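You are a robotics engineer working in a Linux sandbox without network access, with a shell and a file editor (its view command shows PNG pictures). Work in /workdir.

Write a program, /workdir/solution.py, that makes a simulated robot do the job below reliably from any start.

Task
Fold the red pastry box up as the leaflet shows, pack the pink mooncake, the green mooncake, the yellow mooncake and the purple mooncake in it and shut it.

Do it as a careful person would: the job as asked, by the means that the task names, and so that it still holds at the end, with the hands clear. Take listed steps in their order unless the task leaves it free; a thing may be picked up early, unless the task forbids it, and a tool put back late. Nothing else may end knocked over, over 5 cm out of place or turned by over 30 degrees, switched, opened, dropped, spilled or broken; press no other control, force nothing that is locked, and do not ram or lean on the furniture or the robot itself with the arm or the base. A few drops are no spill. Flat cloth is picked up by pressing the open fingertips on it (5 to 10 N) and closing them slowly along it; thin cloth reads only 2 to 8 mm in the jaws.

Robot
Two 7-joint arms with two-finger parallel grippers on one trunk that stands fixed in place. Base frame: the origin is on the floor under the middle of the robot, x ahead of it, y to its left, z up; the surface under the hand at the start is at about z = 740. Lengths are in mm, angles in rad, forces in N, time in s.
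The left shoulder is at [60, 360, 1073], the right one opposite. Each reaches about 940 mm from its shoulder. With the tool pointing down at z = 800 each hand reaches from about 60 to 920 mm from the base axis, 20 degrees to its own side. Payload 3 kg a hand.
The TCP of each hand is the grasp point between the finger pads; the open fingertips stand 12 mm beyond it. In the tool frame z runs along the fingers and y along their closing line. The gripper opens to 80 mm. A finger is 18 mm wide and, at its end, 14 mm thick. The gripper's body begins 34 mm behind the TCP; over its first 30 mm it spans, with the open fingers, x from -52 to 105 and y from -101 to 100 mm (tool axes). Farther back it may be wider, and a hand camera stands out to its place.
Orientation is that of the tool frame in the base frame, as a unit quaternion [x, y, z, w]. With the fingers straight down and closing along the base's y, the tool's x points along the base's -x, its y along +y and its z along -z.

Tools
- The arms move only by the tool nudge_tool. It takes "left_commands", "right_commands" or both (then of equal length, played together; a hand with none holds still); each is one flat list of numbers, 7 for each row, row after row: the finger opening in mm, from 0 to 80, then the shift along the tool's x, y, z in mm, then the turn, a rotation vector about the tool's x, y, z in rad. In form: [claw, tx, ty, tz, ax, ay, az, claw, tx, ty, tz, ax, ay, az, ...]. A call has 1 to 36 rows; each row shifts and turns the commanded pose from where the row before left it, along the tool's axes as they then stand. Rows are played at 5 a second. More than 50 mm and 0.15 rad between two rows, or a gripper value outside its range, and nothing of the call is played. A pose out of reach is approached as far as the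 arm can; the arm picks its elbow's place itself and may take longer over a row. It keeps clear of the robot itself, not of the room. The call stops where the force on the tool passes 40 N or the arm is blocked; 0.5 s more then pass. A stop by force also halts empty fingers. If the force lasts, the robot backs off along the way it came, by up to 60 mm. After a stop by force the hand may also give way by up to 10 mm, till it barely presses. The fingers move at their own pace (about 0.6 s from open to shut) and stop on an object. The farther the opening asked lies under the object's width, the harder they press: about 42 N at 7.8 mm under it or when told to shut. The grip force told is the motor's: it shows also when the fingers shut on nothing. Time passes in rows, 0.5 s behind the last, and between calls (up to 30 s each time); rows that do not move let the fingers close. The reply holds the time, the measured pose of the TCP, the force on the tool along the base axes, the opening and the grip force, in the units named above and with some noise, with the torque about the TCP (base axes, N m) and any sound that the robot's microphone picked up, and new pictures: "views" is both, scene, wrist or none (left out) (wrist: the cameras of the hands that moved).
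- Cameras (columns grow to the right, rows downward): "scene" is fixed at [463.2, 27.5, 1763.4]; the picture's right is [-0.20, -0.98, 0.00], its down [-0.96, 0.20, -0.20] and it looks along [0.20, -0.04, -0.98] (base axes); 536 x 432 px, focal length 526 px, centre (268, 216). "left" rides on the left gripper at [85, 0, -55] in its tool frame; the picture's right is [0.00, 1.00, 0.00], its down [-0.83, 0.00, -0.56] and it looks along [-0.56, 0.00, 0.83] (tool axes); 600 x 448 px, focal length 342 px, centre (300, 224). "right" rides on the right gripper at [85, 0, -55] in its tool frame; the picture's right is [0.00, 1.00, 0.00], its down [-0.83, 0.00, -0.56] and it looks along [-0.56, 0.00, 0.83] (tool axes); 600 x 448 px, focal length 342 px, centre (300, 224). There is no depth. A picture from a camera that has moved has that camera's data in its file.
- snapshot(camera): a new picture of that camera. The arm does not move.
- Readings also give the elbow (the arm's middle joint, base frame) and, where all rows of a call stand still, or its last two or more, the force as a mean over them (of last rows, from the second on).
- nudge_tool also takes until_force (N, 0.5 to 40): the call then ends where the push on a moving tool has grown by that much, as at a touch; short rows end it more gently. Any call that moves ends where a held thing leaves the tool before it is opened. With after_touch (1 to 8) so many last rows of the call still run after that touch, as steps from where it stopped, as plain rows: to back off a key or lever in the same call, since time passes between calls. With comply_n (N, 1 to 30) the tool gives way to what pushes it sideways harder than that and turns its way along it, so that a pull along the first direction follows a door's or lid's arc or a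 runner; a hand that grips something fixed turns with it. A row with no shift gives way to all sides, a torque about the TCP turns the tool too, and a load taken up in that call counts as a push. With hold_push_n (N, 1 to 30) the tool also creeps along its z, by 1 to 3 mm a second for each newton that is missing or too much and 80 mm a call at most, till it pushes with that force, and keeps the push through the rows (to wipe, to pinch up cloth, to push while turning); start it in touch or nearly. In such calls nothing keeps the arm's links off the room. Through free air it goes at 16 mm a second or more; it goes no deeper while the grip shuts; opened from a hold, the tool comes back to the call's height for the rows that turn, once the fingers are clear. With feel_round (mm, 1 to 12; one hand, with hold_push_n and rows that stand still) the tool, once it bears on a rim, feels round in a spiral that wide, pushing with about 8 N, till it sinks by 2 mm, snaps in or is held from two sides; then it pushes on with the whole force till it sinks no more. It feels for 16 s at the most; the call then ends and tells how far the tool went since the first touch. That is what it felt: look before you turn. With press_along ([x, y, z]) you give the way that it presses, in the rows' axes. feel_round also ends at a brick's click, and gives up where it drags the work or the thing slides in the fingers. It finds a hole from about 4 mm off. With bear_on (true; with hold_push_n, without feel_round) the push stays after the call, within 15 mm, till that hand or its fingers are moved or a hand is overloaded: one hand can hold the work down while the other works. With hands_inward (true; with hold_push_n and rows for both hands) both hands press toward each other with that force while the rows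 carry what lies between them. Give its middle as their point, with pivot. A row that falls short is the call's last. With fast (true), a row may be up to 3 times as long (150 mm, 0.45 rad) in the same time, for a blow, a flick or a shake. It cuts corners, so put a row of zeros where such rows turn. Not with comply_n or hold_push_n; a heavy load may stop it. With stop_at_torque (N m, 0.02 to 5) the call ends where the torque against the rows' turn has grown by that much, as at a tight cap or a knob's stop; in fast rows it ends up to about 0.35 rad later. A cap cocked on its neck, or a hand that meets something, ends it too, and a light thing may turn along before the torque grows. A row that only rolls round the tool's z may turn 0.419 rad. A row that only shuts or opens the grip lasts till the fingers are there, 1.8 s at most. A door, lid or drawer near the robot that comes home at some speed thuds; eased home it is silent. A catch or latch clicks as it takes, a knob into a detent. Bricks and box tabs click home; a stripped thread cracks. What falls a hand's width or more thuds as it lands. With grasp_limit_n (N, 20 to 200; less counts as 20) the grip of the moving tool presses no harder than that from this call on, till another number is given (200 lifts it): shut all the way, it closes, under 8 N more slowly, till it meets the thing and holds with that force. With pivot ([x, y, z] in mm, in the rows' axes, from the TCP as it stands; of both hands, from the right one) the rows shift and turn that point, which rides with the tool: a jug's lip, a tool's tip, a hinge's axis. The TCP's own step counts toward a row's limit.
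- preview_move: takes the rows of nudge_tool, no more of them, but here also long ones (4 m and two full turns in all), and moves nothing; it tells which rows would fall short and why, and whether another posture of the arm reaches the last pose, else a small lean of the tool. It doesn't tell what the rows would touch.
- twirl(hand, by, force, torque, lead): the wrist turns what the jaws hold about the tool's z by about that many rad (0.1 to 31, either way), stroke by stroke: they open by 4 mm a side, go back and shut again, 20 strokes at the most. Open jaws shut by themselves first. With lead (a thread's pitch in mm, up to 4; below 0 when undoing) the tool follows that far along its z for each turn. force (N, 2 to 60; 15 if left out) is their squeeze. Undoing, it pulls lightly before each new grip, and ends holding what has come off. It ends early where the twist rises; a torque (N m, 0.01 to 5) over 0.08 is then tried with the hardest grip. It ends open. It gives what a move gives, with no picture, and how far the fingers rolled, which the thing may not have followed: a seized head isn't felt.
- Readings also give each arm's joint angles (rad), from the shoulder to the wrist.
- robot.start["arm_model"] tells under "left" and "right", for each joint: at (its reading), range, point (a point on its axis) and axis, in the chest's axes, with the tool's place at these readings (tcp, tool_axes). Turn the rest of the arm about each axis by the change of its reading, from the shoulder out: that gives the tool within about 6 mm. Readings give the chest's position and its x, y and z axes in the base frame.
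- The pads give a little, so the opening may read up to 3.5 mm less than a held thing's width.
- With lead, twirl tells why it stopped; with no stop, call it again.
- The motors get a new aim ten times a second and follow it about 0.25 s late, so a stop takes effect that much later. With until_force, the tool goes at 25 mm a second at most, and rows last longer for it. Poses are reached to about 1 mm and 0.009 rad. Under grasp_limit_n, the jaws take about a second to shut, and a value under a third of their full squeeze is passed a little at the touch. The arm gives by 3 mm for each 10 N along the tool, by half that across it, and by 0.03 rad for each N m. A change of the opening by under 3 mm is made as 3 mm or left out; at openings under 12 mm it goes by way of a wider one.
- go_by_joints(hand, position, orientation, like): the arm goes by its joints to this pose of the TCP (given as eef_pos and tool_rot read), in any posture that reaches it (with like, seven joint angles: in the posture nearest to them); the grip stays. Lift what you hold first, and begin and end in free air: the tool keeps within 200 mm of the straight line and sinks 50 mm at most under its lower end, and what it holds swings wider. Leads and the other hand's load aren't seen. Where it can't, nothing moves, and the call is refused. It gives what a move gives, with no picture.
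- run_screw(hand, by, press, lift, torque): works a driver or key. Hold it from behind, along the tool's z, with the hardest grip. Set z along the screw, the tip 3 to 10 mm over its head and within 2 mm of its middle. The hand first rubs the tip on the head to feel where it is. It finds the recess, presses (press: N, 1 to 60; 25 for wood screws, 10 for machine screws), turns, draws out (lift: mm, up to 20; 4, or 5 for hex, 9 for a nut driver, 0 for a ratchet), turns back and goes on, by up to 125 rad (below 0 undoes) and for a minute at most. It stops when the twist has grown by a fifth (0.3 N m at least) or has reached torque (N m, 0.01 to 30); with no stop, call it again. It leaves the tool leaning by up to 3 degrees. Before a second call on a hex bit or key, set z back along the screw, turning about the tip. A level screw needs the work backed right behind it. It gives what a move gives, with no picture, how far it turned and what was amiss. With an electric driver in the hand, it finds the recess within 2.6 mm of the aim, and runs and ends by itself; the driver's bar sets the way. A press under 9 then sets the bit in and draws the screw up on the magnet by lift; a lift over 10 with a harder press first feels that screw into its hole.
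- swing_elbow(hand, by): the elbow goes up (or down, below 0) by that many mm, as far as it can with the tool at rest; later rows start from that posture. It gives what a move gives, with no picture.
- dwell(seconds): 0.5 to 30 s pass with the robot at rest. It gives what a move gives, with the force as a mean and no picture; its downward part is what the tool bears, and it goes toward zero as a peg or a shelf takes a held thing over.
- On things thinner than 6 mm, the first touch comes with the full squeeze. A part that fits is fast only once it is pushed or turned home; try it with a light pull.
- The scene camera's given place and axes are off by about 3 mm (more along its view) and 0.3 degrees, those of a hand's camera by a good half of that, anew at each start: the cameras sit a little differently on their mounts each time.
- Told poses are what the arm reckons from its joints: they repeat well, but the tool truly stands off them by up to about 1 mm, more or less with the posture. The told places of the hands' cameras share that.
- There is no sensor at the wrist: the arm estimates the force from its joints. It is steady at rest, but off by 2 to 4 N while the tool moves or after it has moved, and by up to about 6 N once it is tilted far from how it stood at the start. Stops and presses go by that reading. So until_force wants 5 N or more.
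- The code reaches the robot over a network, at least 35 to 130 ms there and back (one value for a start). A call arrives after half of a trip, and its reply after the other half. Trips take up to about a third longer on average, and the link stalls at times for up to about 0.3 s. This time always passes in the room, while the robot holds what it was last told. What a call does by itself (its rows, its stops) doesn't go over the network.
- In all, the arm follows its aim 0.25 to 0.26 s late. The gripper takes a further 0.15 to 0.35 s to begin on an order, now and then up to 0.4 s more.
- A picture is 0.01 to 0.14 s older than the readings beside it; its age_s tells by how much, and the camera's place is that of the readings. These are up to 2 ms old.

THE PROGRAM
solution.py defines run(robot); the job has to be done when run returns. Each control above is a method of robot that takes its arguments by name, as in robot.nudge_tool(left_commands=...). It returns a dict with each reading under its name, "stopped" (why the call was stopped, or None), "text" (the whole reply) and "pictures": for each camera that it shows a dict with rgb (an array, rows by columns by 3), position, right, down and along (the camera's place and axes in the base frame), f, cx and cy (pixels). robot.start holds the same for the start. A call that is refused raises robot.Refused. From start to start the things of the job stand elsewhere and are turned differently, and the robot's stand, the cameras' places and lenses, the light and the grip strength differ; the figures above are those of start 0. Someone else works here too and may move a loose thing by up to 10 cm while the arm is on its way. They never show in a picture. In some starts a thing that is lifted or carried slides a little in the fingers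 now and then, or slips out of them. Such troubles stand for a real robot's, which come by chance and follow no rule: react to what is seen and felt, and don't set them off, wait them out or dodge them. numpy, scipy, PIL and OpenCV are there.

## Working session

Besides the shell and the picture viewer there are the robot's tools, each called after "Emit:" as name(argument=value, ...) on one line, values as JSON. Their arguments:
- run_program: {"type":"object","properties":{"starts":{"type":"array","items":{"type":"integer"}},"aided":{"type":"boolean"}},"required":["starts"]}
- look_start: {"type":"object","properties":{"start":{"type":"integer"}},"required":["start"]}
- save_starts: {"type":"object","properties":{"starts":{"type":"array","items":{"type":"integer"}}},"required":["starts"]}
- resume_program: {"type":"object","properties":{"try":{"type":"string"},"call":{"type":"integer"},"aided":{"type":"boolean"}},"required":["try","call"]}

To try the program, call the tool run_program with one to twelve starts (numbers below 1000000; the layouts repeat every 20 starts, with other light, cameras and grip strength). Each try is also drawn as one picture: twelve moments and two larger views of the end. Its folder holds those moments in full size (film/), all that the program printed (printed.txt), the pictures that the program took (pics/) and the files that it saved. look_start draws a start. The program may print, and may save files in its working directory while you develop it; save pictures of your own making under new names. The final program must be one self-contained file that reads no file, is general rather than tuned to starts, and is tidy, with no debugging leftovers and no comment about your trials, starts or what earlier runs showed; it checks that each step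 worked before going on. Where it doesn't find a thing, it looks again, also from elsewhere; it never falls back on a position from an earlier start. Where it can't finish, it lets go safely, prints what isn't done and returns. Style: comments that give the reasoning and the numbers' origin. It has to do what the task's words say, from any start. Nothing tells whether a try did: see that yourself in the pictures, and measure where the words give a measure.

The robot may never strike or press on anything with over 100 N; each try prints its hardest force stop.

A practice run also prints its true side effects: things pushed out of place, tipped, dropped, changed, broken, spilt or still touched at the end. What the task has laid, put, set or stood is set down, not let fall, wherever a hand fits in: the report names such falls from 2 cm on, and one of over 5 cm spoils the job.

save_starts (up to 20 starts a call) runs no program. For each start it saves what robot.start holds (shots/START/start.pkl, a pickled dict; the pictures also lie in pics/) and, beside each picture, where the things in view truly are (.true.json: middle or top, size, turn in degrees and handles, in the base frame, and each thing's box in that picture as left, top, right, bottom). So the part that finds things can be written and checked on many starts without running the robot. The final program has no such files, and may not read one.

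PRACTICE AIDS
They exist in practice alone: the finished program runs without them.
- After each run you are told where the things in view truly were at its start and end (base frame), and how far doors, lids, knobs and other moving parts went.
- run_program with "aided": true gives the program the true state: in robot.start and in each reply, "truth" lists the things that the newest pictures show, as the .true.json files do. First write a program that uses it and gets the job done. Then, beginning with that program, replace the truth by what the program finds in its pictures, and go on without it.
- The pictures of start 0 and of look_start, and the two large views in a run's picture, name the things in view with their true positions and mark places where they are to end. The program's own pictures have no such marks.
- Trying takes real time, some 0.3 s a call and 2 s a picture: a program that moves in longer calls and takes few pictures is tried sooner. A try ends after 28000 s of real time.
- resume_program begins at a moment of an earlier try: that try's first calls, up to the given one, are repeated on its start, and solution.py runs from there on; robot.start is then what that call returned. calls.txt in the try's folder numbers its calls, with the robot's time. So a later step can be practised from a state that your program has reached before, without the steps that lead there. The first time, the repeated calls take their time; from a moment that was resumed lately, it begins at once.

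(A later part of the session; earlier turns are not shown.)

```bash
cd /workdir && cat src/b_vision.py
```

```text
# -------------------------------------------------------------------------------------- seeing

# Colours as (ln R/G, ln G/B), which shade and exposure leave alone.  A camera's cast shifts all
# of them by up to 0.07; the nearest two lie 0.23 apart.
COLOURS = {"card": (1.04, 0.22), "board": (0.18, 0.32), "table": (0.31, 0.51), "grey": (0.05, 0.07),
           "pink": (0.50, 0.02), "green": (-0.10, 0.61), "yellow": (0.24, 0.90),
           "purple": (0.32, -0.28)}
CARD_EDGE = 0.57  # ln R/G of a pixel that is half card and half board
# A camera's "mount" says how it is off: its place (mm) and its axes (rad) as it sees them, and
# the x and y by which its arm's reckoning is off.  The spreads are from the robot's description.
MOUNT_SPREAD = {"scene": [3, 3, 6] + [0.005] * 3 + [0.01] * 2,
                **dict.fromkeys(HANDS, [1.7] * 3 + [0.003] * 3 + [0.7] * 2)}


class View:
    """A picture with its camera and the colours of its pixels."""

    def __init__(self, camera, picture, mount):
        self.camera, self.mount = camera, mount
        self.eye = np.array(picture["position"], float)
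        self.axes = np.array([picture[k] for k in ("right", "down", "along")], float)
        self.f = picture["f"]
        self.centre = np.array([picture["cx"], picture["cy"]]) - 0.5
        rgb = cv2.GaussianBlur(np.asarray(picture["rgb"], np.float32), (0, 0), 0.7)
        log = np.log(rgb + 2)
        self.chroma = log[..., :2] - log[..., 1:]
        off = np.stack([np.linalg.norm(self.chroma - np.float32(c), axis=2)
                        for c in COLOURS.values()])
        # Very dark pixels have no colour to speak of.
        self.kind = np.where(rgb.max(axis=2) > 28, off.argmin(axis=0), list(COLOURS).index("grey"))
        self.size = self.kind.shape

    def shows(self, *colours):
        return np.isin(self.kind, [list(COLOURS).index(c) for c in colours])

    def project(self, points, mount=None):
        mount = self.mount if mount is None else mount
        q = (np.asarray(points) - self.eye - [*mount[6:], 0]) @ self.axes.T
        q = q + mount[:3] + np.cross(mount[3:6], q)
        return self.centre + self.f * q[..., :2] / np.maximum(q[..., 2:], 15)

    def at_height(self, pixels, z):
        """The points at height z that these pixels show."""
        q = (np.asarray(pixels, float) - self.centre) / self.f
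        q = np.concatenate([q, np.ones_like(q[..., :1])], axis=-1)
        rays = (q - np.cross(self.mount[3:6], q)) @ self.axes
        eye = self.eye + [*self.mount[6:], 0] - self.mount[:3] @ self.axes
        return eye + rays * (z - eye[2]) / np.minimum(rays[..., 2:], -1e-3)

    def silhouette(self, bodies):
        mask = np.zeros(self.size, np.uint8)
        for points in bodies:
            hull = cv2.convexHull(np.round(self.project(points) * 8).astype(np.int32))
            cv2.fillConvexPoly(mask, hull, 1, shift=3)
        return mask


def sample(image, pixels):
    """The image's values at these pixels (rows by columns by 2); 0 outside it."""
    pixels = np.asarray(pixels, np.float32)
    return cv2.remap(np.asarray(image, np.float32), pixels[..., 0], pixels[..., 1], cv2.INTER_LINEAR)


def ground(middle, half, cell):
    """A square grid of points on the board's plane; its rows run along x."""
    steps = np.arange(-half, half + 1) * cell
    x, y = np.meshgrid(middle[0] + steps, middle[1] + steps, indexing="ij")
    return np.dstack([x, y, np.full_like(x, BOARD_Z)])


def best_match(maps, templates, headings, grid):
    """The place and heading where the templates agree best with the maps, and how well."""
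    best = (-np.inf,)
    for heading in headings:
        shapes = templates(heading)
        score = sum(cv2.matchTemplate(m, t, cv2.TM_CCORR) for m, t in zip(maps, shapes))
        if score.max() > best[0]:
            row, column = np.unravel_index(score.argmax(), score.shape)
            half = len(shapes[0]) // 2
            best = (score.max(), *grid[row + half, column + half, :2], heading)
    return best[1:]


def search_box(views, guess, shift, headings):
    """The box's rough place, up to `shift` from the guess, by its shadow on the board's plane."""
    cell, half = 4.0, 100
    grid = ground(guess.origin, half + int(shift / cell), cell)
    maps = [sample(1.0 * v.shows("card") - v.shows("board", "table"), v.project(grid))
            for v in views]

    def templates(heading):
        corners = Box(*guess.place[:2], heading, guess.angles).corners()
        shadows = []
        for view in views:
            shadow = np.zeros((2 * half + 1,) * 2, np.float32)
            for c in corners:
                cast = view.eye + (c - view.eye) * (BOARD_Z - view.eye[2]) / (c[:, 2:] - view.eye[2])
                cells = (cast - guess.origin)[:, 1::-1] / cell + half
                cv2.fillConvexPoly(shadow, cv2.convexHull(np.round(cells).astype(np.int32)), 1)
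            shadows.append(shadow)
        return shadows

    return Box(*best_match(maps, templates, headings, grid), guess.angles)


def outline_points(view, box):
    """Points every 5 mm along the red silhouette, each a share of the way between two corners.

    The card's cut edges are brown, so of each panel only the face toward the camera counts.
    """
    corners, faces, first = box.corners(), [], 0
    for points in corners:
        count = len(points) // 2
        upper = (view.eye - points[0]) @ (points[count] - points[0]) > 0
        faces.append(first + upper * count + np.arange(count))
        first += 2 * count
    every = np.vstack(corners)
    pixels = view.project(every)
    ends, shares, normals = [], [], []
    for face in faces:
        hull = face[cv2.convexHull(np.float32(pixels[face]), returnPoints=False)[:, 0]]
        for a, b in zip(hull, np.roll(hull, 1)):
            count = int(np.linalg.norm(every[a] - every[b]) / 5)
            along = pixels[b] - pixels[a]
            if count and np.linalg.norm(along) > 3:
                normal = unit([along[1], -along[0]])
                outward = pixels[a] + pixels[b] - 2 * pixels[face].mean(axis=0)
                ends += [(a, b)] * count
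                shares += list((np.arange(count) + 0.5) / count)
                normals += [normal if normal @ outward >= 0 else -normal] * count
    ends, shares, normals = np.array(ends), np.array(shares)[:, None], np.array(normals)
    pixels = view.project(every[ends[:, 0]] * (1 - shares) + every[ends[:, 1]] * shares)
    beside = pixels[:, None] + normals[:, None] * np.array([2.0, 4.5])[:, None]
    free = (sample(1 - view.silhouette(every[face] for face in faces), beside) > 0.9).all(axis=1)
    return ends[free], shares[free], normals[free], pixels[free]


def card_edges(view, pixels, normals, reach):
    """How far along its normal each pixel is from where card gives way to wood; else nan."""
    steps = np.arange(-reach - 3, reach + 3.5, 0.5)
    lines = pixels[:, None] + normals[:, None] * steps[:, None]
    red = sample(view.chroma[..., 0], lines) - CARD_EDGE
    wood = sample(view.shows("board", "table"), lines) > 0.5
    a, b = red[:, 6:-7], red[:, 7:-6]
    edge = (a > 0) & (b <= 0) & (red[:, 2:-11] > 0.1) & wood[:, 13:]
    offsets = np.where(edge, steps[6:-7] + 0.5 * a / np.maximum(a - b, 1e-6), np.inf)
    nearest = offsets[np.arange(len(pixels)), np.abs(offsets).argmin(axis=1)]
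    return np.where(np.isfinite(nearest), nearest, np.nan)


def fit_box(views, box, creases=(), calibrate=False):
    """Fit the box's silhouette to the card's edges in the pictures.

    The box's place and the named creases are free; with `calibrate` so are the cameras' mounts,
    which the views share with all later ones.  Returns the box and the number of edge points
    that agree with it.
    """
    mounts = {v.camera: v.mount for v in views} if calibrate else {}
    count = 3 + len(creases)
    start = np.concatenate([box.place, [box.angles[c] for c in creases], np.zeros(8 * len(mounts))])
    spread = np.concatenate([[50, 50, 20], [8] * len(creases), *[MOUNT_SPREAD[c] for c in mounts]])

    def unpack(x):
        return (Box(*x[:3], {**box.angles, **dict(zip(creases, x[3:count]))}),
                dict(zip(mounts, x[count:].reshape(-1, 8))))

    def predicted(x, found):
        model, own = unpack(x)
        every = np.vstack(model.corners())
        return np.concatenate([
            (view.project(every[ends[:, 0]] * (1 - shares) + every[ends[:, 1]] * shares,
                          own.get(view.camera)) * normals).sum(axis=1)
            for view, ends, shares, normals in found])

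    x, agreeing = start.copy(), 0
    for reach in (14, 12, 9, 6, 4, 3, 3):
        found, misses = [], []
        for view in views:
            ends, shares, normals, pixels = outline_points(view, unpack(x)[0])
            if len(pixels):
                offsets = card_edges(view, pixels, normals, reach)
                seen = ~np.isnan(offsets)
                found.append((view, ends[seen], shares[seen], normals[seen]))
                misses += list(offsets[seen])
        if len(misses) < 30:
            return box, 0
        misses, now = np.array(misses), predicted(x, found)
        slopes = np.column_stack([(predicted(x + nudge, found) - now) * 100
                                  for nudge in np.diag(spread / 100)])
        # Neighbouring points share their errors, so each counts as if it were good to 1.5 pixels.
        weights = 1 / (1 + (misses / (reach / 3)) ** 2) / 1.5 ** 2
        x = x + spread * np.linalg.solve(slopes.T * weights @ slopes + np.eye(len(x)),
                                         slopes.T @ (weights * misses) - (x - start) / spread)
        for camera, mount in unpack(x)[1].items():
            mounts[camera][:] = mount
        agreeing = int((np.abs(misses) < 1.5).sum())
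    return unpack(x)[0], agreeing


def likeliest_angle(views, box, crease):
    """The crease's angle whose silhouette covers most card and least wood."""
    maps = [1.0 * v.shows("card") - v.shows("board", "table") for v in views]
    angles = np.arange(-70 if crease.endswith(" ear") else 0, 125, 4)
    scores = np.array([sum((v.silhouette(box.folded({crease: a}).corners()) * m).sum()
                           for v, m in zip(views, maps)) for a in angles])
    # Among angles that the pictures can't tell apart, the one nearest to the model's is taken.
    return float(angles[np.argmax(scores - 3 * np.abs(angles - box.angles[crease]))])


def find_board(views, box):
    """The board: the pale oblong on the orange table, somewhere under the blank."""
    cell, half = 3.0, 150
    grid = ground(box.point(0, 70), half + 50, cell)
    pale = np.zeros(grid.shape[:2], np.float32)
    for view in views:
        pixels = view.project(grid)
        wood = sample(view.shows("board", "table"), pixels) > 0.99
        if wood.sum() > 2000:
            # Parting the two woods in each picture by itself takes its colour cast out.
            tint = sample(view.chroma.sum(axis=2), pixels)
            level = np.mean(np.percentile(tint[wood], [8, 70]))
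            pale += wood * np.clip((level - tint) / 0.08, -1, 1)

    def templates(heading):
        frame = Frame(*box.point(0, 70)[:2], heading)
        out = (np.abs(frame.local(ground(frame.origin, half, cell))[..., :2]) - BOARD_HALF).max(axis=2)
        return [np.float32(np.clip(-out / cell, -1, 1) * (np.abs(out) < 20))]

    heading = box.place[2]
    for turns in (np.arange(-36, 37, 2), np.arange(-2, 2.1, 0.4)):
        x, y, heading = best_match([pale], templates, heading + turns, grid)
    return Frame(x, y, heading)


def find_leaflet(views, board):
    """The middle of the leaflet's foot: the sheet hides the table that shows all round it."""
    heights, along = np.arange(15, 170, 30), np.arange(-180, 181, 40)
    sheet, table = [], []
    for inset, points in ((-7, sheet), (7, table)):
        points += [(h * LEAFLET_SLOPE, s * (LEAFLET_HALF + inset), h) for h in heights for s in (-1, 1)]
        points += [(-inset * LEAFLET_SLOPE, v, 7) if inset < 0 else (-inset, v, 0) for v in along]
    probes = np.array(sheet + table) + [0, 0, TABLE_Z - BOARD_Z]
    u, v = np.meshgrid(BOARD_HALF[0] + np.arange(10, 160, 4), np.arange(-300, 301, 5))
    feet = board.origin + u.reshape(-1, 1) * board.u + v.reshape(-1, 1) * board.v
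    best = (-np.inf,)
    for heading in board.place[2] + np.arange(-20, 21, 2):
        points, score = feet[:, None] + probes @ Frame(0, 0, heading).axes, 0
        for view in views:
            pixels = view.project(points)
            orange = sample(cv2.blur(np.float32(view.shows("table")), (5, 5)), pixels)
            other = sample(cv2.blur(np.float32(~view.shows("table")), (5, 5)), pixels)
            score = score + (orange[:, len(sheet):] * other[:, :len(sheet)]).sum(axis=1)
        if score.max() > best[0]:
            best = (score.max(), *feet[score.argmax(), :2], heading)
    if best[0] < len(sheet) / 2:  # not seen: keep as far from it as if it stood at the board's edge
        return Frame(*board.point(BOARD_HALF[0] + 25, 0)[:2], board.place[2])
    return Frame(*best[1:])


def cake_seat(board, place):
    """How a cake rests at this place: the height of its middle, and the axis it tips about.

    One whose middle is beyond the board's edge leans from that edge down to the table.
    """
    local = board.local(place)[:2]
    beyond = np.abs(local) - BOARD_HALF
    edge = beyond.argmax()
    height = np.interp(beyond[edge], [0, 20, 26, 30], [0, -4, -5, TABLE_Z - BOARD_Z])
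    tips = -6 < beyond[edge] < 30
    return BOARD_Z + CAKE_HEIGHT / 2 + height, board.axes[1 - edge] if tips else None


def cake_silhouette(view, middle, up=Z):
    ring = np.arange(0, 360, 15)
    across = unit(np.cross(up, [0.6, 0.8, 0.0]))
    rim = CAKE_RADIUS * (np.outer(cos(ring), across) + np.outer(sin(ring), np.cross(up, across)))
    return view.project(np.vstack([middle + rim + up * s * CAKE_HEIGHT / 2 for s in (-1, 1)]))


def find_cake(view, colour, board, leaflet, height_at):
    """Where this picture shows the cake's middle and what share of it is in sight; else None."""
    mask = cv2.morphologyEx(view.shows(colour).astype(np.uint8), cv2.MORPH_OPEN, np.ones((3, 3)))
    # The leaflet's drawings have pink in them.
    sheet = np.array([leaflet.point(h * LEAFLET_SLOPE, v, h + TABLE_Z - BOARD_Z)
                      for h in np.linspace(22, LEAFLET_HEIGHT, 6)
                      for v in np.linspace(-LEAFLET_HALF, LEAFLET_HALF, 12)])
    sheet = sheet[(sheet - view.eye) @ view.axes[2] > 30]
    if len(sheet) > 2:
        mask &= 1 - view.silhouette([sheet])
    best = None
    for contour in cv2.findContours(mask, cv2.RETR_EXTERNAL, cv2.CHAIN_APPROX_SIMPLE)[0]:
        if cv2.contourArea(contour) < 60:
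            continue
        seen = cv2.moments(cv2.convexHull(contour))
        target = np.array([seen["m10"], seen["m01"]]) / seen["m00"]
        middle, aim = view.at_height(target, BOARD_Z + CAKE_HEIGHT / 2), target
        if (np.abs(board.local(middle)[:2]) - BOARD_HALF).max() > 220:
            continue
        # In perspective a silhouette's centroid lies a little off the middle's picture.
        for _ in range(3):
            middle = view.at_height(aim, height_at(middle))
            due = cv2.moments(cv2.convexHull(np.float32(cake_silhouette(view, middle))))
            aim = aim + target - np.array([due["m10"], due["m01"]]) / due["m00"]
        share = (cv2.contourArea(contour) + cv2.arcLength(contour, True) / 2) / due["m00"]
        if 0.3 < share < 1.4 and (best is None or abs(share - 1) < abs(best[1] - 1)):
            best = middle, share
    return best
```

```bash
cd /workdir && cat src/c_rig.py src/d_plan.py
```

```text
# -------------------------------------------------------------------------------------- moving

def twist(hand, pose):
    """How far the wrist is turned from the middle of its range, which ends at about 164."""
    x, _, z = pose.R.T
    level_x = x - (z - Z) * x[2] / (z[2] - 1)
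    arm = pose.p - SHOULDER[hand]
    turn = np.degrees(np.arctan2(-level_x[1], -level_x[0]) - np.arctan2(arm[1], arm[0]))
    return wrapped(turn + (45 if hand == "left" else -45))


def stretch(hand, p, z_axis):
    """How far the arm is stretched with its TCP at p; straight, it measures 719.

    The wrist's middle lies 210 behind the TCP and 88 off the tool's axis.
    """
    wrist = p - 210 * z_axis - SHOULDER[hand]
    along = (wrist * z_axis).sum(axis=-1)
    return np.hypot(along, np.sqrt((wrist ** 2).sum(axis=-1) - along ** 2) - 88)


class Rig:
    """The two arms, moved by absolute poses, and the cameras."""

    def __init__(self, robot):
        self.robot, self.reply, self.heard, self.grip = robot, robot.start, "", CARD_GRIP
        self.mounts = {camera: np.zeros(8) for camera in MOUNT_SPREAD}
        # The rows are relative to the commanded pose, which differs from the measured one in touch.
        self.aim = {h: self.measured(h)._replace(w=80.0) for h in HANDS}

    def measured(self, hand):
        return Pose(np.add(self.reply[f"{hand}_eef_pos"], [*self.mounts[hand][6:], 0]),
                    Rotation.from_quat(self.reply[f"{hand}_tool_rot"]).as_matrix(),
                    self.reply[f"{hand}_width"])

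    def force(self, hand):
        return np.array(self.reply[f"{hand}_wrist_force"], float)

    def squeeze(self, hand):
        return self.reply[f"{hand}_grasp_force"]

    def give(self, hand):
        """How far the hand is held back from its commanded place."""
        return self.measured(hand).p - self.aim[hand].p

    def settle(self, hand):
        self.aim[hand] = self.measured(hand)._replace(w=self.aim[hand].w)

    def view(self, camera):
        return View(camera, self.robot.snapshot(camera=camera)["pictures"][camera],
                    self.mounts[camera])

    def dwell(self, seconds):
        self.reply = self.robot.dwell(seconds=seconds)

    def steps(self, paths, step):
        """The paths cut into rows of at most `step` mm and 0.13 rad: a pose for each hand."""
        last, rows = self.aim, []
        for poses in zip(*paths.values()):
            goal = dict(zip(paths, poses))
            shift = {h: goal[h].p - last[h].p for h in goal}
            turn = {h: turn_between(last[h].R, goal[h].R) for h in goal}
            count = int(max(max(np.linalg.norm(shift[h]) / step, np.linalg.norm(turn[h]) / 0.13)
                            for h in goal) - 1e-6) + 1
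            rows += [{h: Pose(last[h].p + shift[h] * k, last[h].R @ turned(turn[h] * k), goal[h].w)
                      for h in goal} for k in np.arange(1, count + 1) / count]
            last = goal
        return rows

    def play(self, paths, step=40.0, **options):
        """Move the hands together through their equally long lists of poses."""
        rows = self.steps(paths, step)
        while rows:
            batch, rows = rows[:36], rows[36:]
            before, commands = dict(self.aim), {f"{h}_commands": [] for h in paths}
            for row in batch:
                for h, pose in row.items():
                    was, self.aim[h] = self.aim[h], pose
                    commands[f"{h}_commands"] += [float(x) for x in (
                        pose.w, *was.R.T @ (pose.p - was.p), *turn_between(was.R, pose.R))]
            try:
                self.reply = self.robot.nudge_tool(**commands, **options, grasp_limit_n=self.grip)
            except self.robot.Refused as refusal:
                self.aim = before
                raise Trouble(str(refusal)) from refusal
            self.heard += str(self.reply.get("heard") or "")
            stop = self.reply["stopped"]
            if stop:
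                for h in HANDS:
                    self.settle(h)
                if "left the tool" not in stop:
                    raise Trouble(stop)
                # A light grip can set this stop off with nothing lost, so the rest of the way is
                # played; the callers look at what they hold.
                h = next(iter(paths))
                done = int(np.argmin([np.linalg.norm(row[h].p - self.aim[h].p) for row in batch]))
                rest = batch[done + 1:] + rows
                rows = self.steps({h: [row[h] for row in rest] for h in paths}, step)

    def move(self, hand, *poses, step=40.0, **options):
        self.play({hand: poses}, step, **options)

    def raised(self, hand, z):
        """The hand's pose with its TCP where fingertips at least z over the board would put it."""
        p, R, w = self.aim[hand]
        return Pose(np.array([p[0], p[1], max(p[2], BOARD_Z + TIP + z)]), R, w)

    def travel(self, goals, clear=80.0):
        """Go through free air, the fingertips at least `clear` over the board, and check it."""
        paths = {}
        for hand, goal in goals.items():
            here = self.raised(hand, clear)
            over = Pose(np.array([*goal.p[:2], max(goal.p[2], BOARD_Z + TIP + clear)]), *goal[1:])
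            # The wrist can't turn through its stop, so the turn is laid out the way round it allows.
            roll = np.radians(twist(hand, over) - twist(hand, here))
            lean = turn_between(turned(Z * roll) @ here.R, over.R)
            paths[hand] = [here] + [Pose(here.p + (over.p - here.p) * k,
                                         turned(Z * roll * k) @ here.R @ turned(lean * k), goal.w)
                                    for k in (1 / 3, 2 / 3, 1)] + [goal] * 2
        self.play(paths, step=30)
        for hand, goal in goals.items():
            if (np.linalg.norm(self.give(hand)) > 8
                    or np.linalg.norm(turn_between(goal.R, self.measured(hand).R)) > 0.06):
                self.settle(hand)
                raise Trouble(f"the {hand} hand did not get where it was sent")
            # In free air the measured pose is the commanded one: this drops the reckoning's drift.
            self.settle(hand)

    def hold(self, hand, pose, force, sideways=np.zeros(3)):
        """Press the fingertips down on the card at this pose, and leave them pressing."""
        p, R, w = pose
        self.move(hand, Pose(p + 5 * Z, R, w), step=15)
        # Pressed down, the arm creeps outward; aiming a little back keeps the card in place.
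        back = unit((SHOULDER[hand] - p) * [1, 1, 0])
        self.move(hand, Pose(p + (0.3 * back - Z) * 0.6 * force / STIFFNESS, R, w), step=4)
        lack = self.force(hand) - (force * Z - sideways)
        self.move(hand, Pose(self.aim[hand].p + lack / STIFFNESS, R, w))
        if self.force(hand)[2] < force / 2:
            raise Trouble("the holding hand found nothing to press on")

    def release(self, hand, clear=80.0):
        """Take the load off first, so that the arm's spring doesn't push the card aside."""
        _, R, w = self.aim[hand]
        self.move(hand, Pose(self.measured(hand).p + 2 * Z, R, w), step=15)
        self.move(hand, self.raised(hand, clear), step=20)


# ------------------------------------------------------------------------------------ planning

LONGEST_STRETCH = 690.0  # 29 short of the straight arm, so that it can still press and follow
CAKE_OPEN = 64.0         # 8 to spare on each side of a cake


def hand_points(pose, spacing=10.0):
    """Points all over the hand at this pose."""
    side = pose.w / 2 + FINGER
    # Each part's bounds in the tool's x and y, and over the fingertips; the fingers widen upward.
    parts = [(-9, 9, side - FINGER, side + 4, 0, 16), (-9, 9, side - FINGER, side + 13, 16, 46),
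             (-31, 31, 0, 101, 46, 110), (-52, 0, 0, 45, 57, 200), (0, 113, 0, 30, 59, 95)]
    points = []
    for part in parts:
        x, y, h = np.meshgrid(*[np.linspace(a, b, int((b - a) / spacing) + 2)
                                for a, b in zip(part[::2], part[1::2])])
        points += [np.column_stack([x.ravel(), s * y.ravel(), TIP - h.ravel()]) for s in (-1, 1)]
    return pose.p + np.vstack(points) @ pose.R.T


def card_points(box, lowest=-np.inf):
    """Points along the edges of all panels and across them, in the box's frame."""
    share = np.linspace(0, 1, 24)[:, None, None, None]
    points = np.vstack([(c[:, None] * share + c * (1 - share)).reshape(-1, 3)
                        for c in box.shape().values()])
    return np.unique(np.round(points[points[:, 2] > lowest] / 2) * 2, axis=0)


def leaflet_gap(leaflet, points):
    """How far the points stay in front of the leaflet, beside it or over it."""
    u, v, z = np.moveaxis(leaflet.local(points), -1, 0)
    height = z + BOARD_Z - TABLE_Z
    return np.maximum.reduce([(height * LEAFLET_SLOPE - u) / np.hypot(1, LEAFLET_SLOPE),
                              np.abs(v) - LEAFLET_HALF, height - LEAFLET_HEIGHT])


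def plan_place(box, board, leaflet, cakes, poses, on_board, may_turn):
    """Where to slide the box so that the hands can take these poses; None if it may stay.

    The hands must reach them and keep off the cakes and the leaflet, the points `on_board` must
    lie 12 inside the board's edge, which would catch a fingertip, and the card must pass all cakes
    on its way.  The answer is a shift (u + iv) of the box's origin and a turn (rad) about it.
    """
    square = np.angle(complex(board.u @ box.u, board.u @ box.v))
    turns = [0, square / 2, *(square + np.radians(np.arange(-12, 13, 4)))] if may_turn else [0]
    du, dv, turn = [a.ravel() for a in np.meshgrid(np.arange(-120, 81, 4), np.arange(-150, 151, 10), turns)]
    shift = du + 1j * dv

    def placed(points):
        points = np.asarray(points, float)
        flat = shift[:, None] + np.exp(1j * turn[:, None]) * (points @ [1, 1j, 0])
        return box.origin + np.dstack([flat.real, flat.imag, points[:, 2] + 0 * flat.real]) @ box.axes

    def cake_gaps(points, share):
        """The gaps between these points, carried that share of the way, and each cake."""
        flat = (box.local(cakes) @ [1, 1j, 0] - share * shift[:, None]) * np.exp(-1j * share * turn[:, None])
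        return cKDTree(points[:, :2]).query(np.dstack([flat.real, flat.imag]))[0] - CAKE_RADIUS

    def inside(points):
        return (BOARD_HALF - np.abs(board.local(placed(points))[..., :2])).min(axis=2)

    # Each column of `spare` is how much room is left over for one demand.
    spare = [inside([(u, v, 0) for u in (-70, 70) for v in (-END_V, FLAP_V)])]
    if on_board:
        spare.append(inside([(u, v, 0) for u, v in on_board]) - 12)
    card = low = card_points(box)
    for hand, pose in poses:
        tcp, wrist = np.moveaxis(placed(box.local([pose.p, pose.p - pose.R[:, 2]])), 1, 0)
        spare.append(LONGEST_STRETCH - stretch(hand, tcp, tcp - wrist)[:, None])
        corners = box.local(hand_points(pose, np.inf))
        spare.append(leaflet_gap(leaflet, placed(corners)).min(axis=1, keepdims=True) - 8)
        points = box.local(hand_points(pose))
        # A cake that leans on the board's edge stands 30 high.
        low = np.vstack([low, points[points[:, 2] < 31]])
    if len(cakes):
        spare.append(cake_gaps(low, 1) - 5)
        at_first = np.minimum(cake_gaps(card, 0), 6)
        passing = np.min([cake_gaps(card, k / 8) for k in range(1, 8)], axis=0) - at_first
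        spare.append(np.where(passing < -1, 3 * passing, np.inf))
    spare = np.hstack(spare)
    lack = np.maximum(-spare, 0).sum(axis=1)
    stay = np.argmin(np.abs(shift) + np.abs(turn))
    # A slide ends a few mm off, so a place with 6 to spare is worth some way; so is lying square.
    best = np.argmin(10 * lack + np.maximum(6 - spare, 0).sum(axis=1) + 0.05 * np.abs(shift)
                     + 10 * np.abs(turn - square))
    return (shift[best], turn[best]) if lack[best] < lack[stay] - 1 else None


def plan_grasp(hand, cake, axis, box, leaflet, others):
    """The pose over the cake's middle that keeps the hand farthest from all else, and its merit.

    A cake that tips about `axis` has upright sides only where that axis comes out.
    """
    card = cKDTree(box.origin + card_points(box, lowest=5) @ box.axes)
    base = 0 if axis is None else np.degrees(np.arctan2(axis[1], axis[0])) + 90
    best = (-np.inf, None)
    for turn in range(0, 360, 10):
        R = pointing_down([cos(base + turn), sin(base + turn), 0])
        pose = Pose(cake + TIP * Z, R, CAKE_OPEN)
        points = hand_points(pose)
        gaps = [card.query(points)[0].min() - 2, leaflet_gap(leaflet, points).min() - 4, 10]
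        for other in others:
            gaps.append(np.maximum(np.linalg.norm((points - other)[:, :2], axis=1) - CAKE_RADIUS,
                                   points[:, 2] - other[2] - 20).min())
        merit = (min(gaps) - max(abs(twist(hand, pose)) - 150, 0) - abs(twist(hand, pose)) / 100
                 - max(stretch(hand, pose.p, -Z) - LONGEST_STRETCH, 0)
                 - (0 if axis is None else 25 * abs(sin(turn))))
        best = max(best, (merit, pose), key=lambda pair: pair[0])
    return best
```

```bash
cd /workdir && cat src/e_job.py
```

```text
# ------------------------------------------------------------------------------------- the job

# Four cakes lie 7 apart round the middle of the tray, which the doubled front wall shifts by 2.
SPOTS = [np.array([u, 2.0 + v]) for u in (-27, 27) for v in (-27, 27)]
CARRY_Z = RIM + CAKE_HEIGHT / 2 + 9  # fingertips at this height take a cake over the rim

def finger_on_card(length, angle):
    """Where a fingertip holds a panel at this angle, 12 short of its end: (inside its crease, z).

    Up to upright the panel's end slides along the finger's slanting outer face (0.32 mm per mm);
    beyond, the tip bears on the panel's back.
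    """
    slant = 12 * 0.32
    if angle <= 90:
        return (2 - length) * cos(angle) - 1.5 * sin(angle) - slant, length * sin(angle) - 10.5
    r = length - 12
    return (-r * cos(angle) - 1.5 * sin(angle) - slant * max(0, 1 - (angle - 90) / 18),
            1.5 + r * sin(angle) - 1.5 * cos(angle))


def outer_edge(box, R, w, way):
    """The tool's point at the tip of the outer face of the finger that lies toward `way`."""
    return 0, (w / 2 + FINGER) * np.sign(R[:, 1] @ box.way(*way)), TIP


class Job:
    def __init__(self, robot):
        self.rig = Rig(robot)
        self.box = self.board = self.leaflet = None
        self.cakes = {}  # colour: the middle of the cake, as last seen
        self.carrier = self.taken_at = None  # the hand that holds a cake, and where it took it

    # --- looking

    def survey(self):
        """Find everything, and take the cameras' errors out by fitting several views at once."""
        rig = self.rig
        # From 330 over the board the two hand cameras together cover all that the arms reach.
        for x, y in ((430, 230), (330, 180), (520, 300)):
            rig.travel({h: Pose(np.array([x, s * y, 1080.0]), pointing_down([-1, 0, 0]), 80)
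                        for h, s in zip(HANDS, (1, -1))})
            views = [rig.view(camera) for camera in MOUNT_SPREAD]
            self.box, agreeing = fit_box(views, search_box(views, Box(580, 0, 90), 320, range(0, 360, 4)))
            if agreeing > 200:
                break
        else:
            raise Trouble("the flat box is not to be seen")
        self.board = find_board(views, self.box)
        self.leaflet = find_leaflet(views, self.board)
        # A mount's error turns with the hand while the blank stays, which tells the two apart.
        wide = list(views)
        for turn in (50, 0):
            rig.travel({h: self.lookout(h, turn) for h in HANDS})
            views += [rig.view(h) for h in HANDS]
        self.box, _ = fit_box(views, self.box, calibrate=True)
        self.note_cakes(wide)

    def lookout(self, hand, turn=0, back=0, u=-20):
        """A pose 200 over the hand's end of the box, from where its camera looks along it."""
        end, v = (1, 230 + back) if hand == self.box.rear else (-1, -60 - back)
        camera = sin(turn), end * cos(turn)
        return self.box.pose((u + 41 * camera[0], v + 41 * camera[1], 200), self.box.tool(camera), 80)

    def refit(self, views, creases=()):
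        """Bring the box's model up to date.  It may have been moved, so it is also searched for."""
        found = self.box
        for shift, turn in ((130, 30), (30, 6)):
            found = search_box(views, found, shift, found.place[2] + np.linspace(-turn, turn, 13))
        fits = []
        for box, favour in ((self.box, 1.2), (found, 1.0)):
            for crease in creases:
                box = box.folded({crease: likeliest_angle(views, box, crease)})
            box, agreeing = fit_box(views, box, creases)
            fits.append((favour * agreeing, box))
        agreeing, box = max(fits, key=lambda fit: fit[0])
        # The hands hide up to two thirds of the outline.
        if agreeing < 0.25 * sum(len(outline_points(view, box)[0]) for view in views):
            raise Trouble("the box is not to be seen")
        self.box = box

    def look(self, hands=HANDS, creases=(), **where):
        self.rig.travel({h: self.lookout(h, **where) for h in hands})
        self.refit([self.rig.view(h) for h in hands], creases)

    def expect(self, angles):
        self.box = self.box.folded(angles)

    def overview(self, u=-110, v=200, creases=()):
        """Look over the whole board from the robot's side."""
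        ends = zip(HANDS, np.array([v, -v]) * np.sign(self.board.v[1]))
        self.rig.travel({h: Pose(self.board.point(u, end, 280), pointing_down(-self.board.u), 80)
                         for h, end in ends})
        views = [self.rig.view(h) for h in HANDS]
        self.refit(views, creases)
        return self.note_cakes(views)

    def cake_height(self, place):
        """The height of the middle of a cake that lies at this place."""
        on_card = cKDTree(card_points(self.box)[:, :2]).query(self.box.local(place)[:2])[0] < 15
        return cake_seat(self.board, place)[0] + CARD * on_card

    def sighting(self, views, colour):
        """The cake's middle by the picture that shows it best; None if none shows over half."""
        found = [find_cake(v, colour, self.board, self.leaflet, self.cake_height) for v in views]
        found = [f for f in found if f and f[1] > 0.55]
        return min(found, key=lambda f: abs(f[1] - 1))[0] if found else None

    def note_cakes(self, views):
        seen = {c: place for c in CAKES if (place := self.sighting(views, c)) is not None}
        self.cakes.update(seen)
        return seen

    # --- making room and holding

    def make_room(self, poses, on_board=()):
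        """Slide the box over the board until the hands can take the poses that `poses()` lists."""
        rig = self.rig
        self.overview()
        for _ in range(4):
            box = self.box
            # A standing wall makes a sure handle.  The flat blank only follows pressing fingertips
            # by friction: some two thirds of the way, and not round a turn.
            flat = box.angles["near wall"] < 75
            if flat:
                hand, other, grip = box.rear, box.front, box.pose((0, 205, CARD), box.tool((-1, 0)), 80)
            else:
                hand, other, grip = box.front, box.rear, box.pose((-SIDE_U, 0, 30), box.tool((0, -1)), 24)
            loose = np.array([p for c, p in self.cakes.items() if not self.is_packed(c)])
            slide = plan_place(box, self.board, self.leaflet, loose, [*poses(), (hand, grip)], on_board,
                               may_turn=not flat)
            if slide is None:
                return
            way, about = box.way(slide[0].real, slide[0].imag), np.cross(box.u, box.v) * slide[1]
            rig.travel({hand: Pose(grip.p + 12 * flat * Z, *grip[1:]), other: self.parked(other)})
            if flat:
                rig.hold(hand, grip, 14)
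            else:
                rig.move(hand, grip._replace(w=0))
            p, R, w = rig.aim[hand]
            rig.move(hand, *[Pose(box.origin + way * k + turned(about * k) @ (p - box.origin), turned(about * k) @ R, w)
                             for k in np.linspace(0, 1.25 if flat else 1, 11)[1:]], step=8)
            rig.move(hand, rig.aim[hand]._replace(w=grip.w))
            rig.release(hand)
            self.box = Box(*(box.origin + way)[:2], box.place[2] + np.degrees(about[2]), box.angles)
            self.overview()

    def parked(self, hand, y=None):
        """A pose that leaves the other hand room to work at y (if none is given, over the box)."""
        side = 1 if hand == "left" else -1
        if y is None:
            y = self.box.origin[1] if self.box else 0
        return Pose(np.array([400, side * np.clip(side * y + 330, 200, 720), 1040]),
                    pointing_down([-1, side, 0]), 80)

    def pin(self, hand, pose, force, sideways=(0, 0), back=0, creases=()):
        """Hold the card down at `pose()`, and let the other hand look where it lies then."""
        other = HANDS[1 - HANDS.index(hand)]
        p, R, w = pose()
        self.rig.travel({hand: Pose(p + 15 * Z, R, w), other: self.lookout(other, back=back)}, clear=100)
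        self.rig.hold(hand, pose(), force, self.box.way(*sideways))
        self.refit([self.rig.view(other)], creases)
        if np.linalg.norm(pose().p - p) > 8:
            raise Trouble("the box is not where it was")

    def feel_edge(self, hand, at, expected, force):
        """Lay the fingertip on the board and lean it on the card's edge with about this force.

        `at(s, z)` is the pose with the fingertip s inside the crease.  Returns how far inside of
        `expected` the edge lies, and the z at which the tip just touches the board.
        """
        rig = self.rig
        rig.travel({hand: at(expected - 6, 6)})
        for z in (-1.5, -3.5):
            rig.move(hand, at(expected - 6, z), step=1.7)
            if rig.give(hand)[2] > 0.5:
                break
        z += rig.give(hand)[2] - 0.1
        if not -2.5 < z < 2.0:
            raise Trouble("the fingertip did not come down on the board")
        # The hand's lag tells the force more finely than the force reading: 1 mm for 3 N.
        inward, lag, s, held_back = at(1, 0).p - at(0, 0).p, force / 3, expected - 0.5, 0
        for _ in range(4):
            s += lag + 1 - max(held_back, 0)
            rig.move(hand, at(s, z), step=1.5)
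            held_back = -rig.give(hand) @ inward
            if held_back > lag:
                break
        if held_back < 1.5:
            raise Trouble("the card's edge is not where it was seen")
        return s - held_back - expected, z

    def prise(self, hand, at, length):
        """Lift a flat panel to 45 by leaning on its edge, which the finger takes along."""
        off, z = self.feel_edge(hand, at, -length, 9)
        self.rig.move(hand, *[at(off - length * cos(a) + 6 * (1 - a / 140), z + length * sin(a))
                              for a in range(3, 49, 3)])

    def crease(self, hand, at, length, top):
        """Get under a panel that stands a little open and bend it over to `top`.

        Card springs back: held for 3 s, a crease keeps about 0.63 of its bend beyond 11.  Past 142
        the panel nears the crease's limit, and the finger goes slowly.
        """
        rig = self.rig
        rig.move(hand, at(-length - 3, 5), at(6 - length, 6), at(9 - length, 14), step=8)
        angles = [*np.linspace(45, min(top, 142), 10), *np.arange(144, top + 0.5)]
        rig.move(hand, *[at(*finger_on_card(length, a)) for a in angles], step=12)
        rig.dwell(3)
        rig.move(hand, *[at(*finger_on_card(length, a)) for a in np.linspace(top, 65, 5)],
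                 at(-0.7 * length, 0.6 * length), at(-0.7 * length, 75), step=25)

    # --- folding, in the leaflet's order

    def side_panel(self, name, side, hinge, length, hold_v, top, least):
        """Stand a side wall or a lid wing up, while the rear hand holds the card at hold_v."""
        rig = self.rig

        def holding():
            # The hand leans away to leave the other one room.
            return self.box.pose((0, hold_v, CARD), self.box.tool((0, 1), (0, 25)), 80)

        def at(s, z, lean=0.0):
            R = self.box.tool((0, -1), (side * lean, 0))
            return self.box.pose((side * (hinge[0] - s), hinge[1], z), R, 0,
                                 outer_edge(self.box, R, 0, (-side, 0)))

        def prising(s, z):
            # On the far side the wrist leans inward at first, away from the leaflet.
            return at(s, z, -6 * max(1 - z / length, 0) if side > 0 else 0)

        self.make_room(lambda: [(self.box.rear, holding()), (self.box.front, prising(-length - 6, 0)),
                                (self.box.front, at(length, 15))],
                       [(side * (hinge[0] + length), hinge[1])])
        rear, front = self.box.rear, self.box.front
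        self.pin(rear, holding, 28, (-4, 0))
        for _ in range(3):
            if self.box.angles[name] < 20:
                self.prise(front, prising, length)
                rig.move(front, at(-length - 3, 0.55 * length), step=8)
            else:
                rig.travel({front: prising(-length - 3, 20)})
            self.crease(front, at, length, top)
            # Bent so far over, a wall pushes its ears against the card and splays them.
            ears = [c for c in CREASES if PANELS[c].parent == name]
            self.expect({name: 90, **dict.fromkeys(ears, -18)})
            # Edge-on the panel would not show, so it is looked at from across the box.
            self.look([front], [name, *ears], u=-40 * side)
            if self.box.angles[name] > least:
                return rig.release(rear)
        raise Trouble(f"the {name} does not stay up")

    def side_wall(self, side):
        self.side_panel(f"{SIDE_NAME[side]} wall", side, (SIDE_U, 45), WALL, 165, 168, 82)

    def wing(self, side):
        # A wing that leans outward would come down on the wall's rim when the lid shuts.
        self.side_panel(f"{SIDE_NAME[side]} wing", side, (WING_U, 193), WING, 313, 170, 88)

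    def ears(self, end):
        """Take each ear at this end between the fingers, from above, and swing it in."""
        rig = self.rig
        names = {s: f"{SIDE_NAME[s]} {'back' if end > 0 else 'front'} ear" for s in (1, -1)}
        hand, holder = (self.box.rear, self.box.front)[::end]

        def holding():
            return self.box.pose((0, -178 if end > 0 else 200, CARD), self.box.tool((0, -end)), 80)

        def fork(side, angle, w=4.0, z=31.5):
            """The fingers 43 from the ear's crease; of the wrist's two ways, the one with room."""
            def along(a, sense):
                way = np.array([-side * sin(a), end * cos(a)])
                return self.box.pose((*([side * SIDE_U, end * EAR_V] + 43 * way), z), self.box.tool(sense * way), w)

            middle, sense = min((abs(twist(hand, along(73, s))), s) for s in (1, -1))
            pose = along(angle, sense)
            turn = twist(hand, along(73, sense)) + wrapped(twist(hand, pose) - twist(hand, along(73, sense)))
            # Near its stop the wrist lags, and the jaws open enough to let the ear lie askew.
            lag = turn - np.clip(turn, -158, 158)
            return Pose(pose.p, turned(Z * np.radians(-lag)) @ pose.R, w + 0.4 * abs(lag))

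        self.make_room(lambda: [(holder, holding())]
                       + [(hand, fork(s, a, w)) for s in names for a, w in ((-25, 56), (146, 4))])
        self.pin(holder, holding, 20, creases=list(names.values()))
        for side, name in names.items():
            for _ in range(3):
                now = self.box.angles[name]
                if now > 60:
                    break
                rig.travel({hand: fork(side, now, 50)}, clear=75)
                rig.move(hand, fork(side, now))
                rig.move(hand, *[fork(side, a) for a in np.linspace(now, 146, 25)], step=15)
                rig.dwell(3)
                rig.move(hand, *[fork(side, a) for a in np.linspace(146, 88, 9)], fork(side, 88, 24))
                rig.move(hand, fork(side, 88, 24), fork(side, 88, 24, 75))
                # Folded in, an ear shows red on red; one that was missed still sticks out.
                self.expect({name: 82})
                self.look([hand], [name])
            else:
                raise Trouble(f"the {name} does not stay in")
        rig.release(holder)

    def front_wall(self):
        """Raise the front wall, turn its inner half down over the ears and press the tabs home."""
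        rig = self.rig

        def holding(w=0, z=43):
            # Inside the tray there is no room, so the rear hand takes the far wall by its rim.
            return self.box.pose((SIDE_U, 58, z), self.box.tool((0, 1), (0, 40)), w, (0, 0, 6))

        def inner(v, z, w=0):
            R = self.box.tool((-1, 0))
            return self.box.pose((0, v, z), R, w, outer_edge(self.box, R, w, (0, 1)))

        def lift(angles, off, z):
            # The radius is 4 short of the panels' length, so that the finger keeps leaning on them.
            arc = [(a, 106 - a / 30) for a in angles]
            rig.move(front, *[inner(off - END_V - r * cos(a), z + r * sin(a)) for a, r in arc])

        self.make_room(lambda: [(self.box.rear, holding()), (self.box.front, inner(INNER_END_V - 6, 0)),
                                (self.box.front, inner(-33, 14, 40))], [(0, INNER_END_V)])
        rear, front = self.box.rear, self.box.front
        rig.travel({rear: holding(30), front: self.lookout(front)}, clear=100)
        rig.move(rear, holding())
        rig.move(rear, holding(z=38), step=2)
        self.refit([rig.view(front)], ["front wall", "wall top"])
        _, end_v, end_z = self.box.shape()["inner wall"][0]
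        if end_z < 20:
            # The finger takes the flat end along by friction alone and can lose it.  A first lift
            # leaves the end some 10 off the board, which gives the second one a sure hold.
            # More than 5 N would curl the three panels up instead of lifting them as one.
            lift([*range(2, 31, 2), *[30] * 10, 22, 14, 6], *self.feel_edge(front, inner, INNER_END_V, 5))
            rig.move(front, inner(INNER_END_V - 10, 10))
            lift(range(2, 73, 2), *self.feel_edge(front, inner, INNER_END_V, 5))
        else:
            rig.travel({front: inner(end_v - 14, end_z - 14)})
            lift(np.arange(np.degrees(np.arctan2(end_z - 14, -END_V - end_v)), 73, 2), 0, 0)
        if likeliest_angle([rig.view(front)], self.box, "front wall") < 35:
            raise Trouble("the front wall slipped off the finger")
        # Upright, the wall stops at the ears and its upper half tips inward.  Then one finger keeps
        # the wall up from outside while the other one takes the inner half over and down.
        rig.move(front, inner(-102, 84), *[inner(-82, 83, 40)] * 3, inner(-66, 77, 40), inner(-56, 68, 40),
                 inner(-37.5, 61, 40), step=8)
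        rig.move(front, inner(-37.5, 25, 40), inner(-33, 14, 40), step=6)
        rig.move(front, *[self.astride(14, 26, -70)] * 3, *[self.astride(14, 0, -73)] * 8,
                 *[self.astride(14, 0)] * 6)
        # The front wall's top pulls the side walls upright by their ears, so they are set free.
        rig.move(rear, holding(z=42))
        rig.move(rear, holding(24, 42))
        rig.move(rear, holding(24, 110), step=20)
        self.seat_tabs()
        self.expect({c: 90 for c in CREASES if "front" in c or c in ("wall top", "inner wall")})
        self.look(HANDS, ["front wall"])
        if abs(self.box.angles["front wall"] - 90) > 8:
            raise Trouble("the front wall's tabs did not take")

    def astride(self, z, w, v=-77):
        """The fingers on either side of the doubled front wall; at z = 10.5 the palm meets its top."""
        return self.box.pose((0, v, z), self.box.tool((-1, 0)), w)

    def seat_tabs(self):
        """Drive the inner wall's two tabs into their slots; they click at about 25 N."""
        rig, hand = self.rig, self.box.front

        def bear_down(w, force):
            for z in np.arange(7.5, -7, -1.5):
                rig.move(hand, self.astride(z, w), step=2)
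                if rig.force(hand)[2] > force:
                    break
            return z

        rig.heard = ""
        for force in (26, 29, 31):
            # Pinched, the tabs stand over their slots and are drawn in; then, with the jaws a
            # little open, the palm presses the wall's top level.
            bear_down(0, force)
            rig.move(hand, self.astride(14, 0), step=4)
            rig.move(hand, self.astride(14, 14))
            z = bear_down(14, force)
            if rig.heard.count("click") >= 2:
                break
            rig.move(hand, self.astride(z, 0))
        rig.move(hand, self.astride(14, rig.aim[hand].w), step=4)
        rig.move(hand, self.astride(14, 24))
        rig.move(hand, self.astride(90, 24), step=20)

    def rim_hold(self, z=RIM + 1.5):
        """The front hand on the front wall's top, leaning out of the other hand's and the lid's way."""
        return self.box.pose((0, -79, z), self.box.tool((0, -1), (0, -45)), 60, (FINGER_HALF, 0, TIP))

    def set_back_ears(self):
        """Pinch each back ear toward its wall, so that it rests inside where the back wall comes."""
        rig = self.rig

        def at(side, inside, gap, outer=86, z=28):
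            """One finger outside the wall at u = outer, the other one `gap` from the wall."""
            return self.box.pose((side * (outer + SIDE_U - gap) / 2, EAR_V + FINGER_HALF - inside, z),
                                 self.box.tool((0, 1)), outer - SIDE_U + gap)

        self.make_room(lambda: [(self.box.front, self.rim_hold())] + [
            (self.box.rear, at(side, *how)) for side in (-1, 1) for how in ((42, 17), (-18, 38))])
        rear, front = self.box.rear, self.box.front
        self.pin(front, self.rim_hold, 22)
        for side in (-1, 1):
            by = partial(at, side)
            rig.travel({rear: by(-18, 38)})
            rig.move(rear, by(28, 38), by(36, 30, 83), by(42, 22, 80), *[by(42, 17, 79)] * 2, step=6)
            rig.dwell(3)
            rig.move(rear, by(40, 26, 82), by(28, 38), by(-6, 38), by(-6, 38, z=75), step=12)
            self.expect({f"{SIDE_NAME[side]} back ear": 93})
        # The ears now show red on red; had they not given way, the box would have slid instead.
        before = self.box.origin
        self.look([rear])
        rig.release(front)
        if np.linalg.norm(self.box.origin - before) > 12:
            raise Trouble("the box slid away")

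    def lid_flap(self):
        """The lid has no catch: its flap holds it by rubbing, so the flap must rest short of square."""
        rig = self.rig

        def holding():
            return self.box.pose((0, 141, CARD), self.box.tool((0, -1)), 80)

        def prising(s, z):
            R = self.box.tool((-1, 0), (0, np.interp(z, [13, 31], [-4, 5])))
            return self.box.pose((0, FLAP_V - s, z), R, 0, outer_edge(self.box, R, 0, (0, -1)))

        def bending(s, z):
            # Turned side-on and leaning back, the hand can pass over the crease beside the other one.
            R = self.box.tool((0, 1), (0, np.interp(s, [-25, 20], [0, 28])))
            return self.box.pose((0, FLAP_V - s, z), R, 0, (-FINGER_HALF, 0, TIP))

        self.make_room(lambda: [(self.box.front, holding())] + [
            (self.box.rear, pose) for pose in (prising(-FLAP - 12, 0), bending(-FLAP - 3, 5),
                                               bending(*finger_on_card(FLAP, 130)))], [(0, FLAP_V + FLAP)])
        rear, front = self.box.rear, self.box.front
        for top in (130, 130, 140):
            self.pin(front, holding, 26, (0, 4), back=70)
            if self.box.angles["flap"] < 20:
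                self.prise(rear, prising, FLAP)
                rig.move(rear, prising(-FLAP - 12, 31), step=15)
            rig.travel({rear: bending(-FLAP - 3, 20)}, clear=50)
            self.crease(rear, bending, FLAP, top)
            rig.release(front)
            self.expect({"flap": 74})
            self.overview(creases=["flap"])
            if self.box.angles["flap"] > 62:
                return
        raise Trouble("the flap does not stay up")
```

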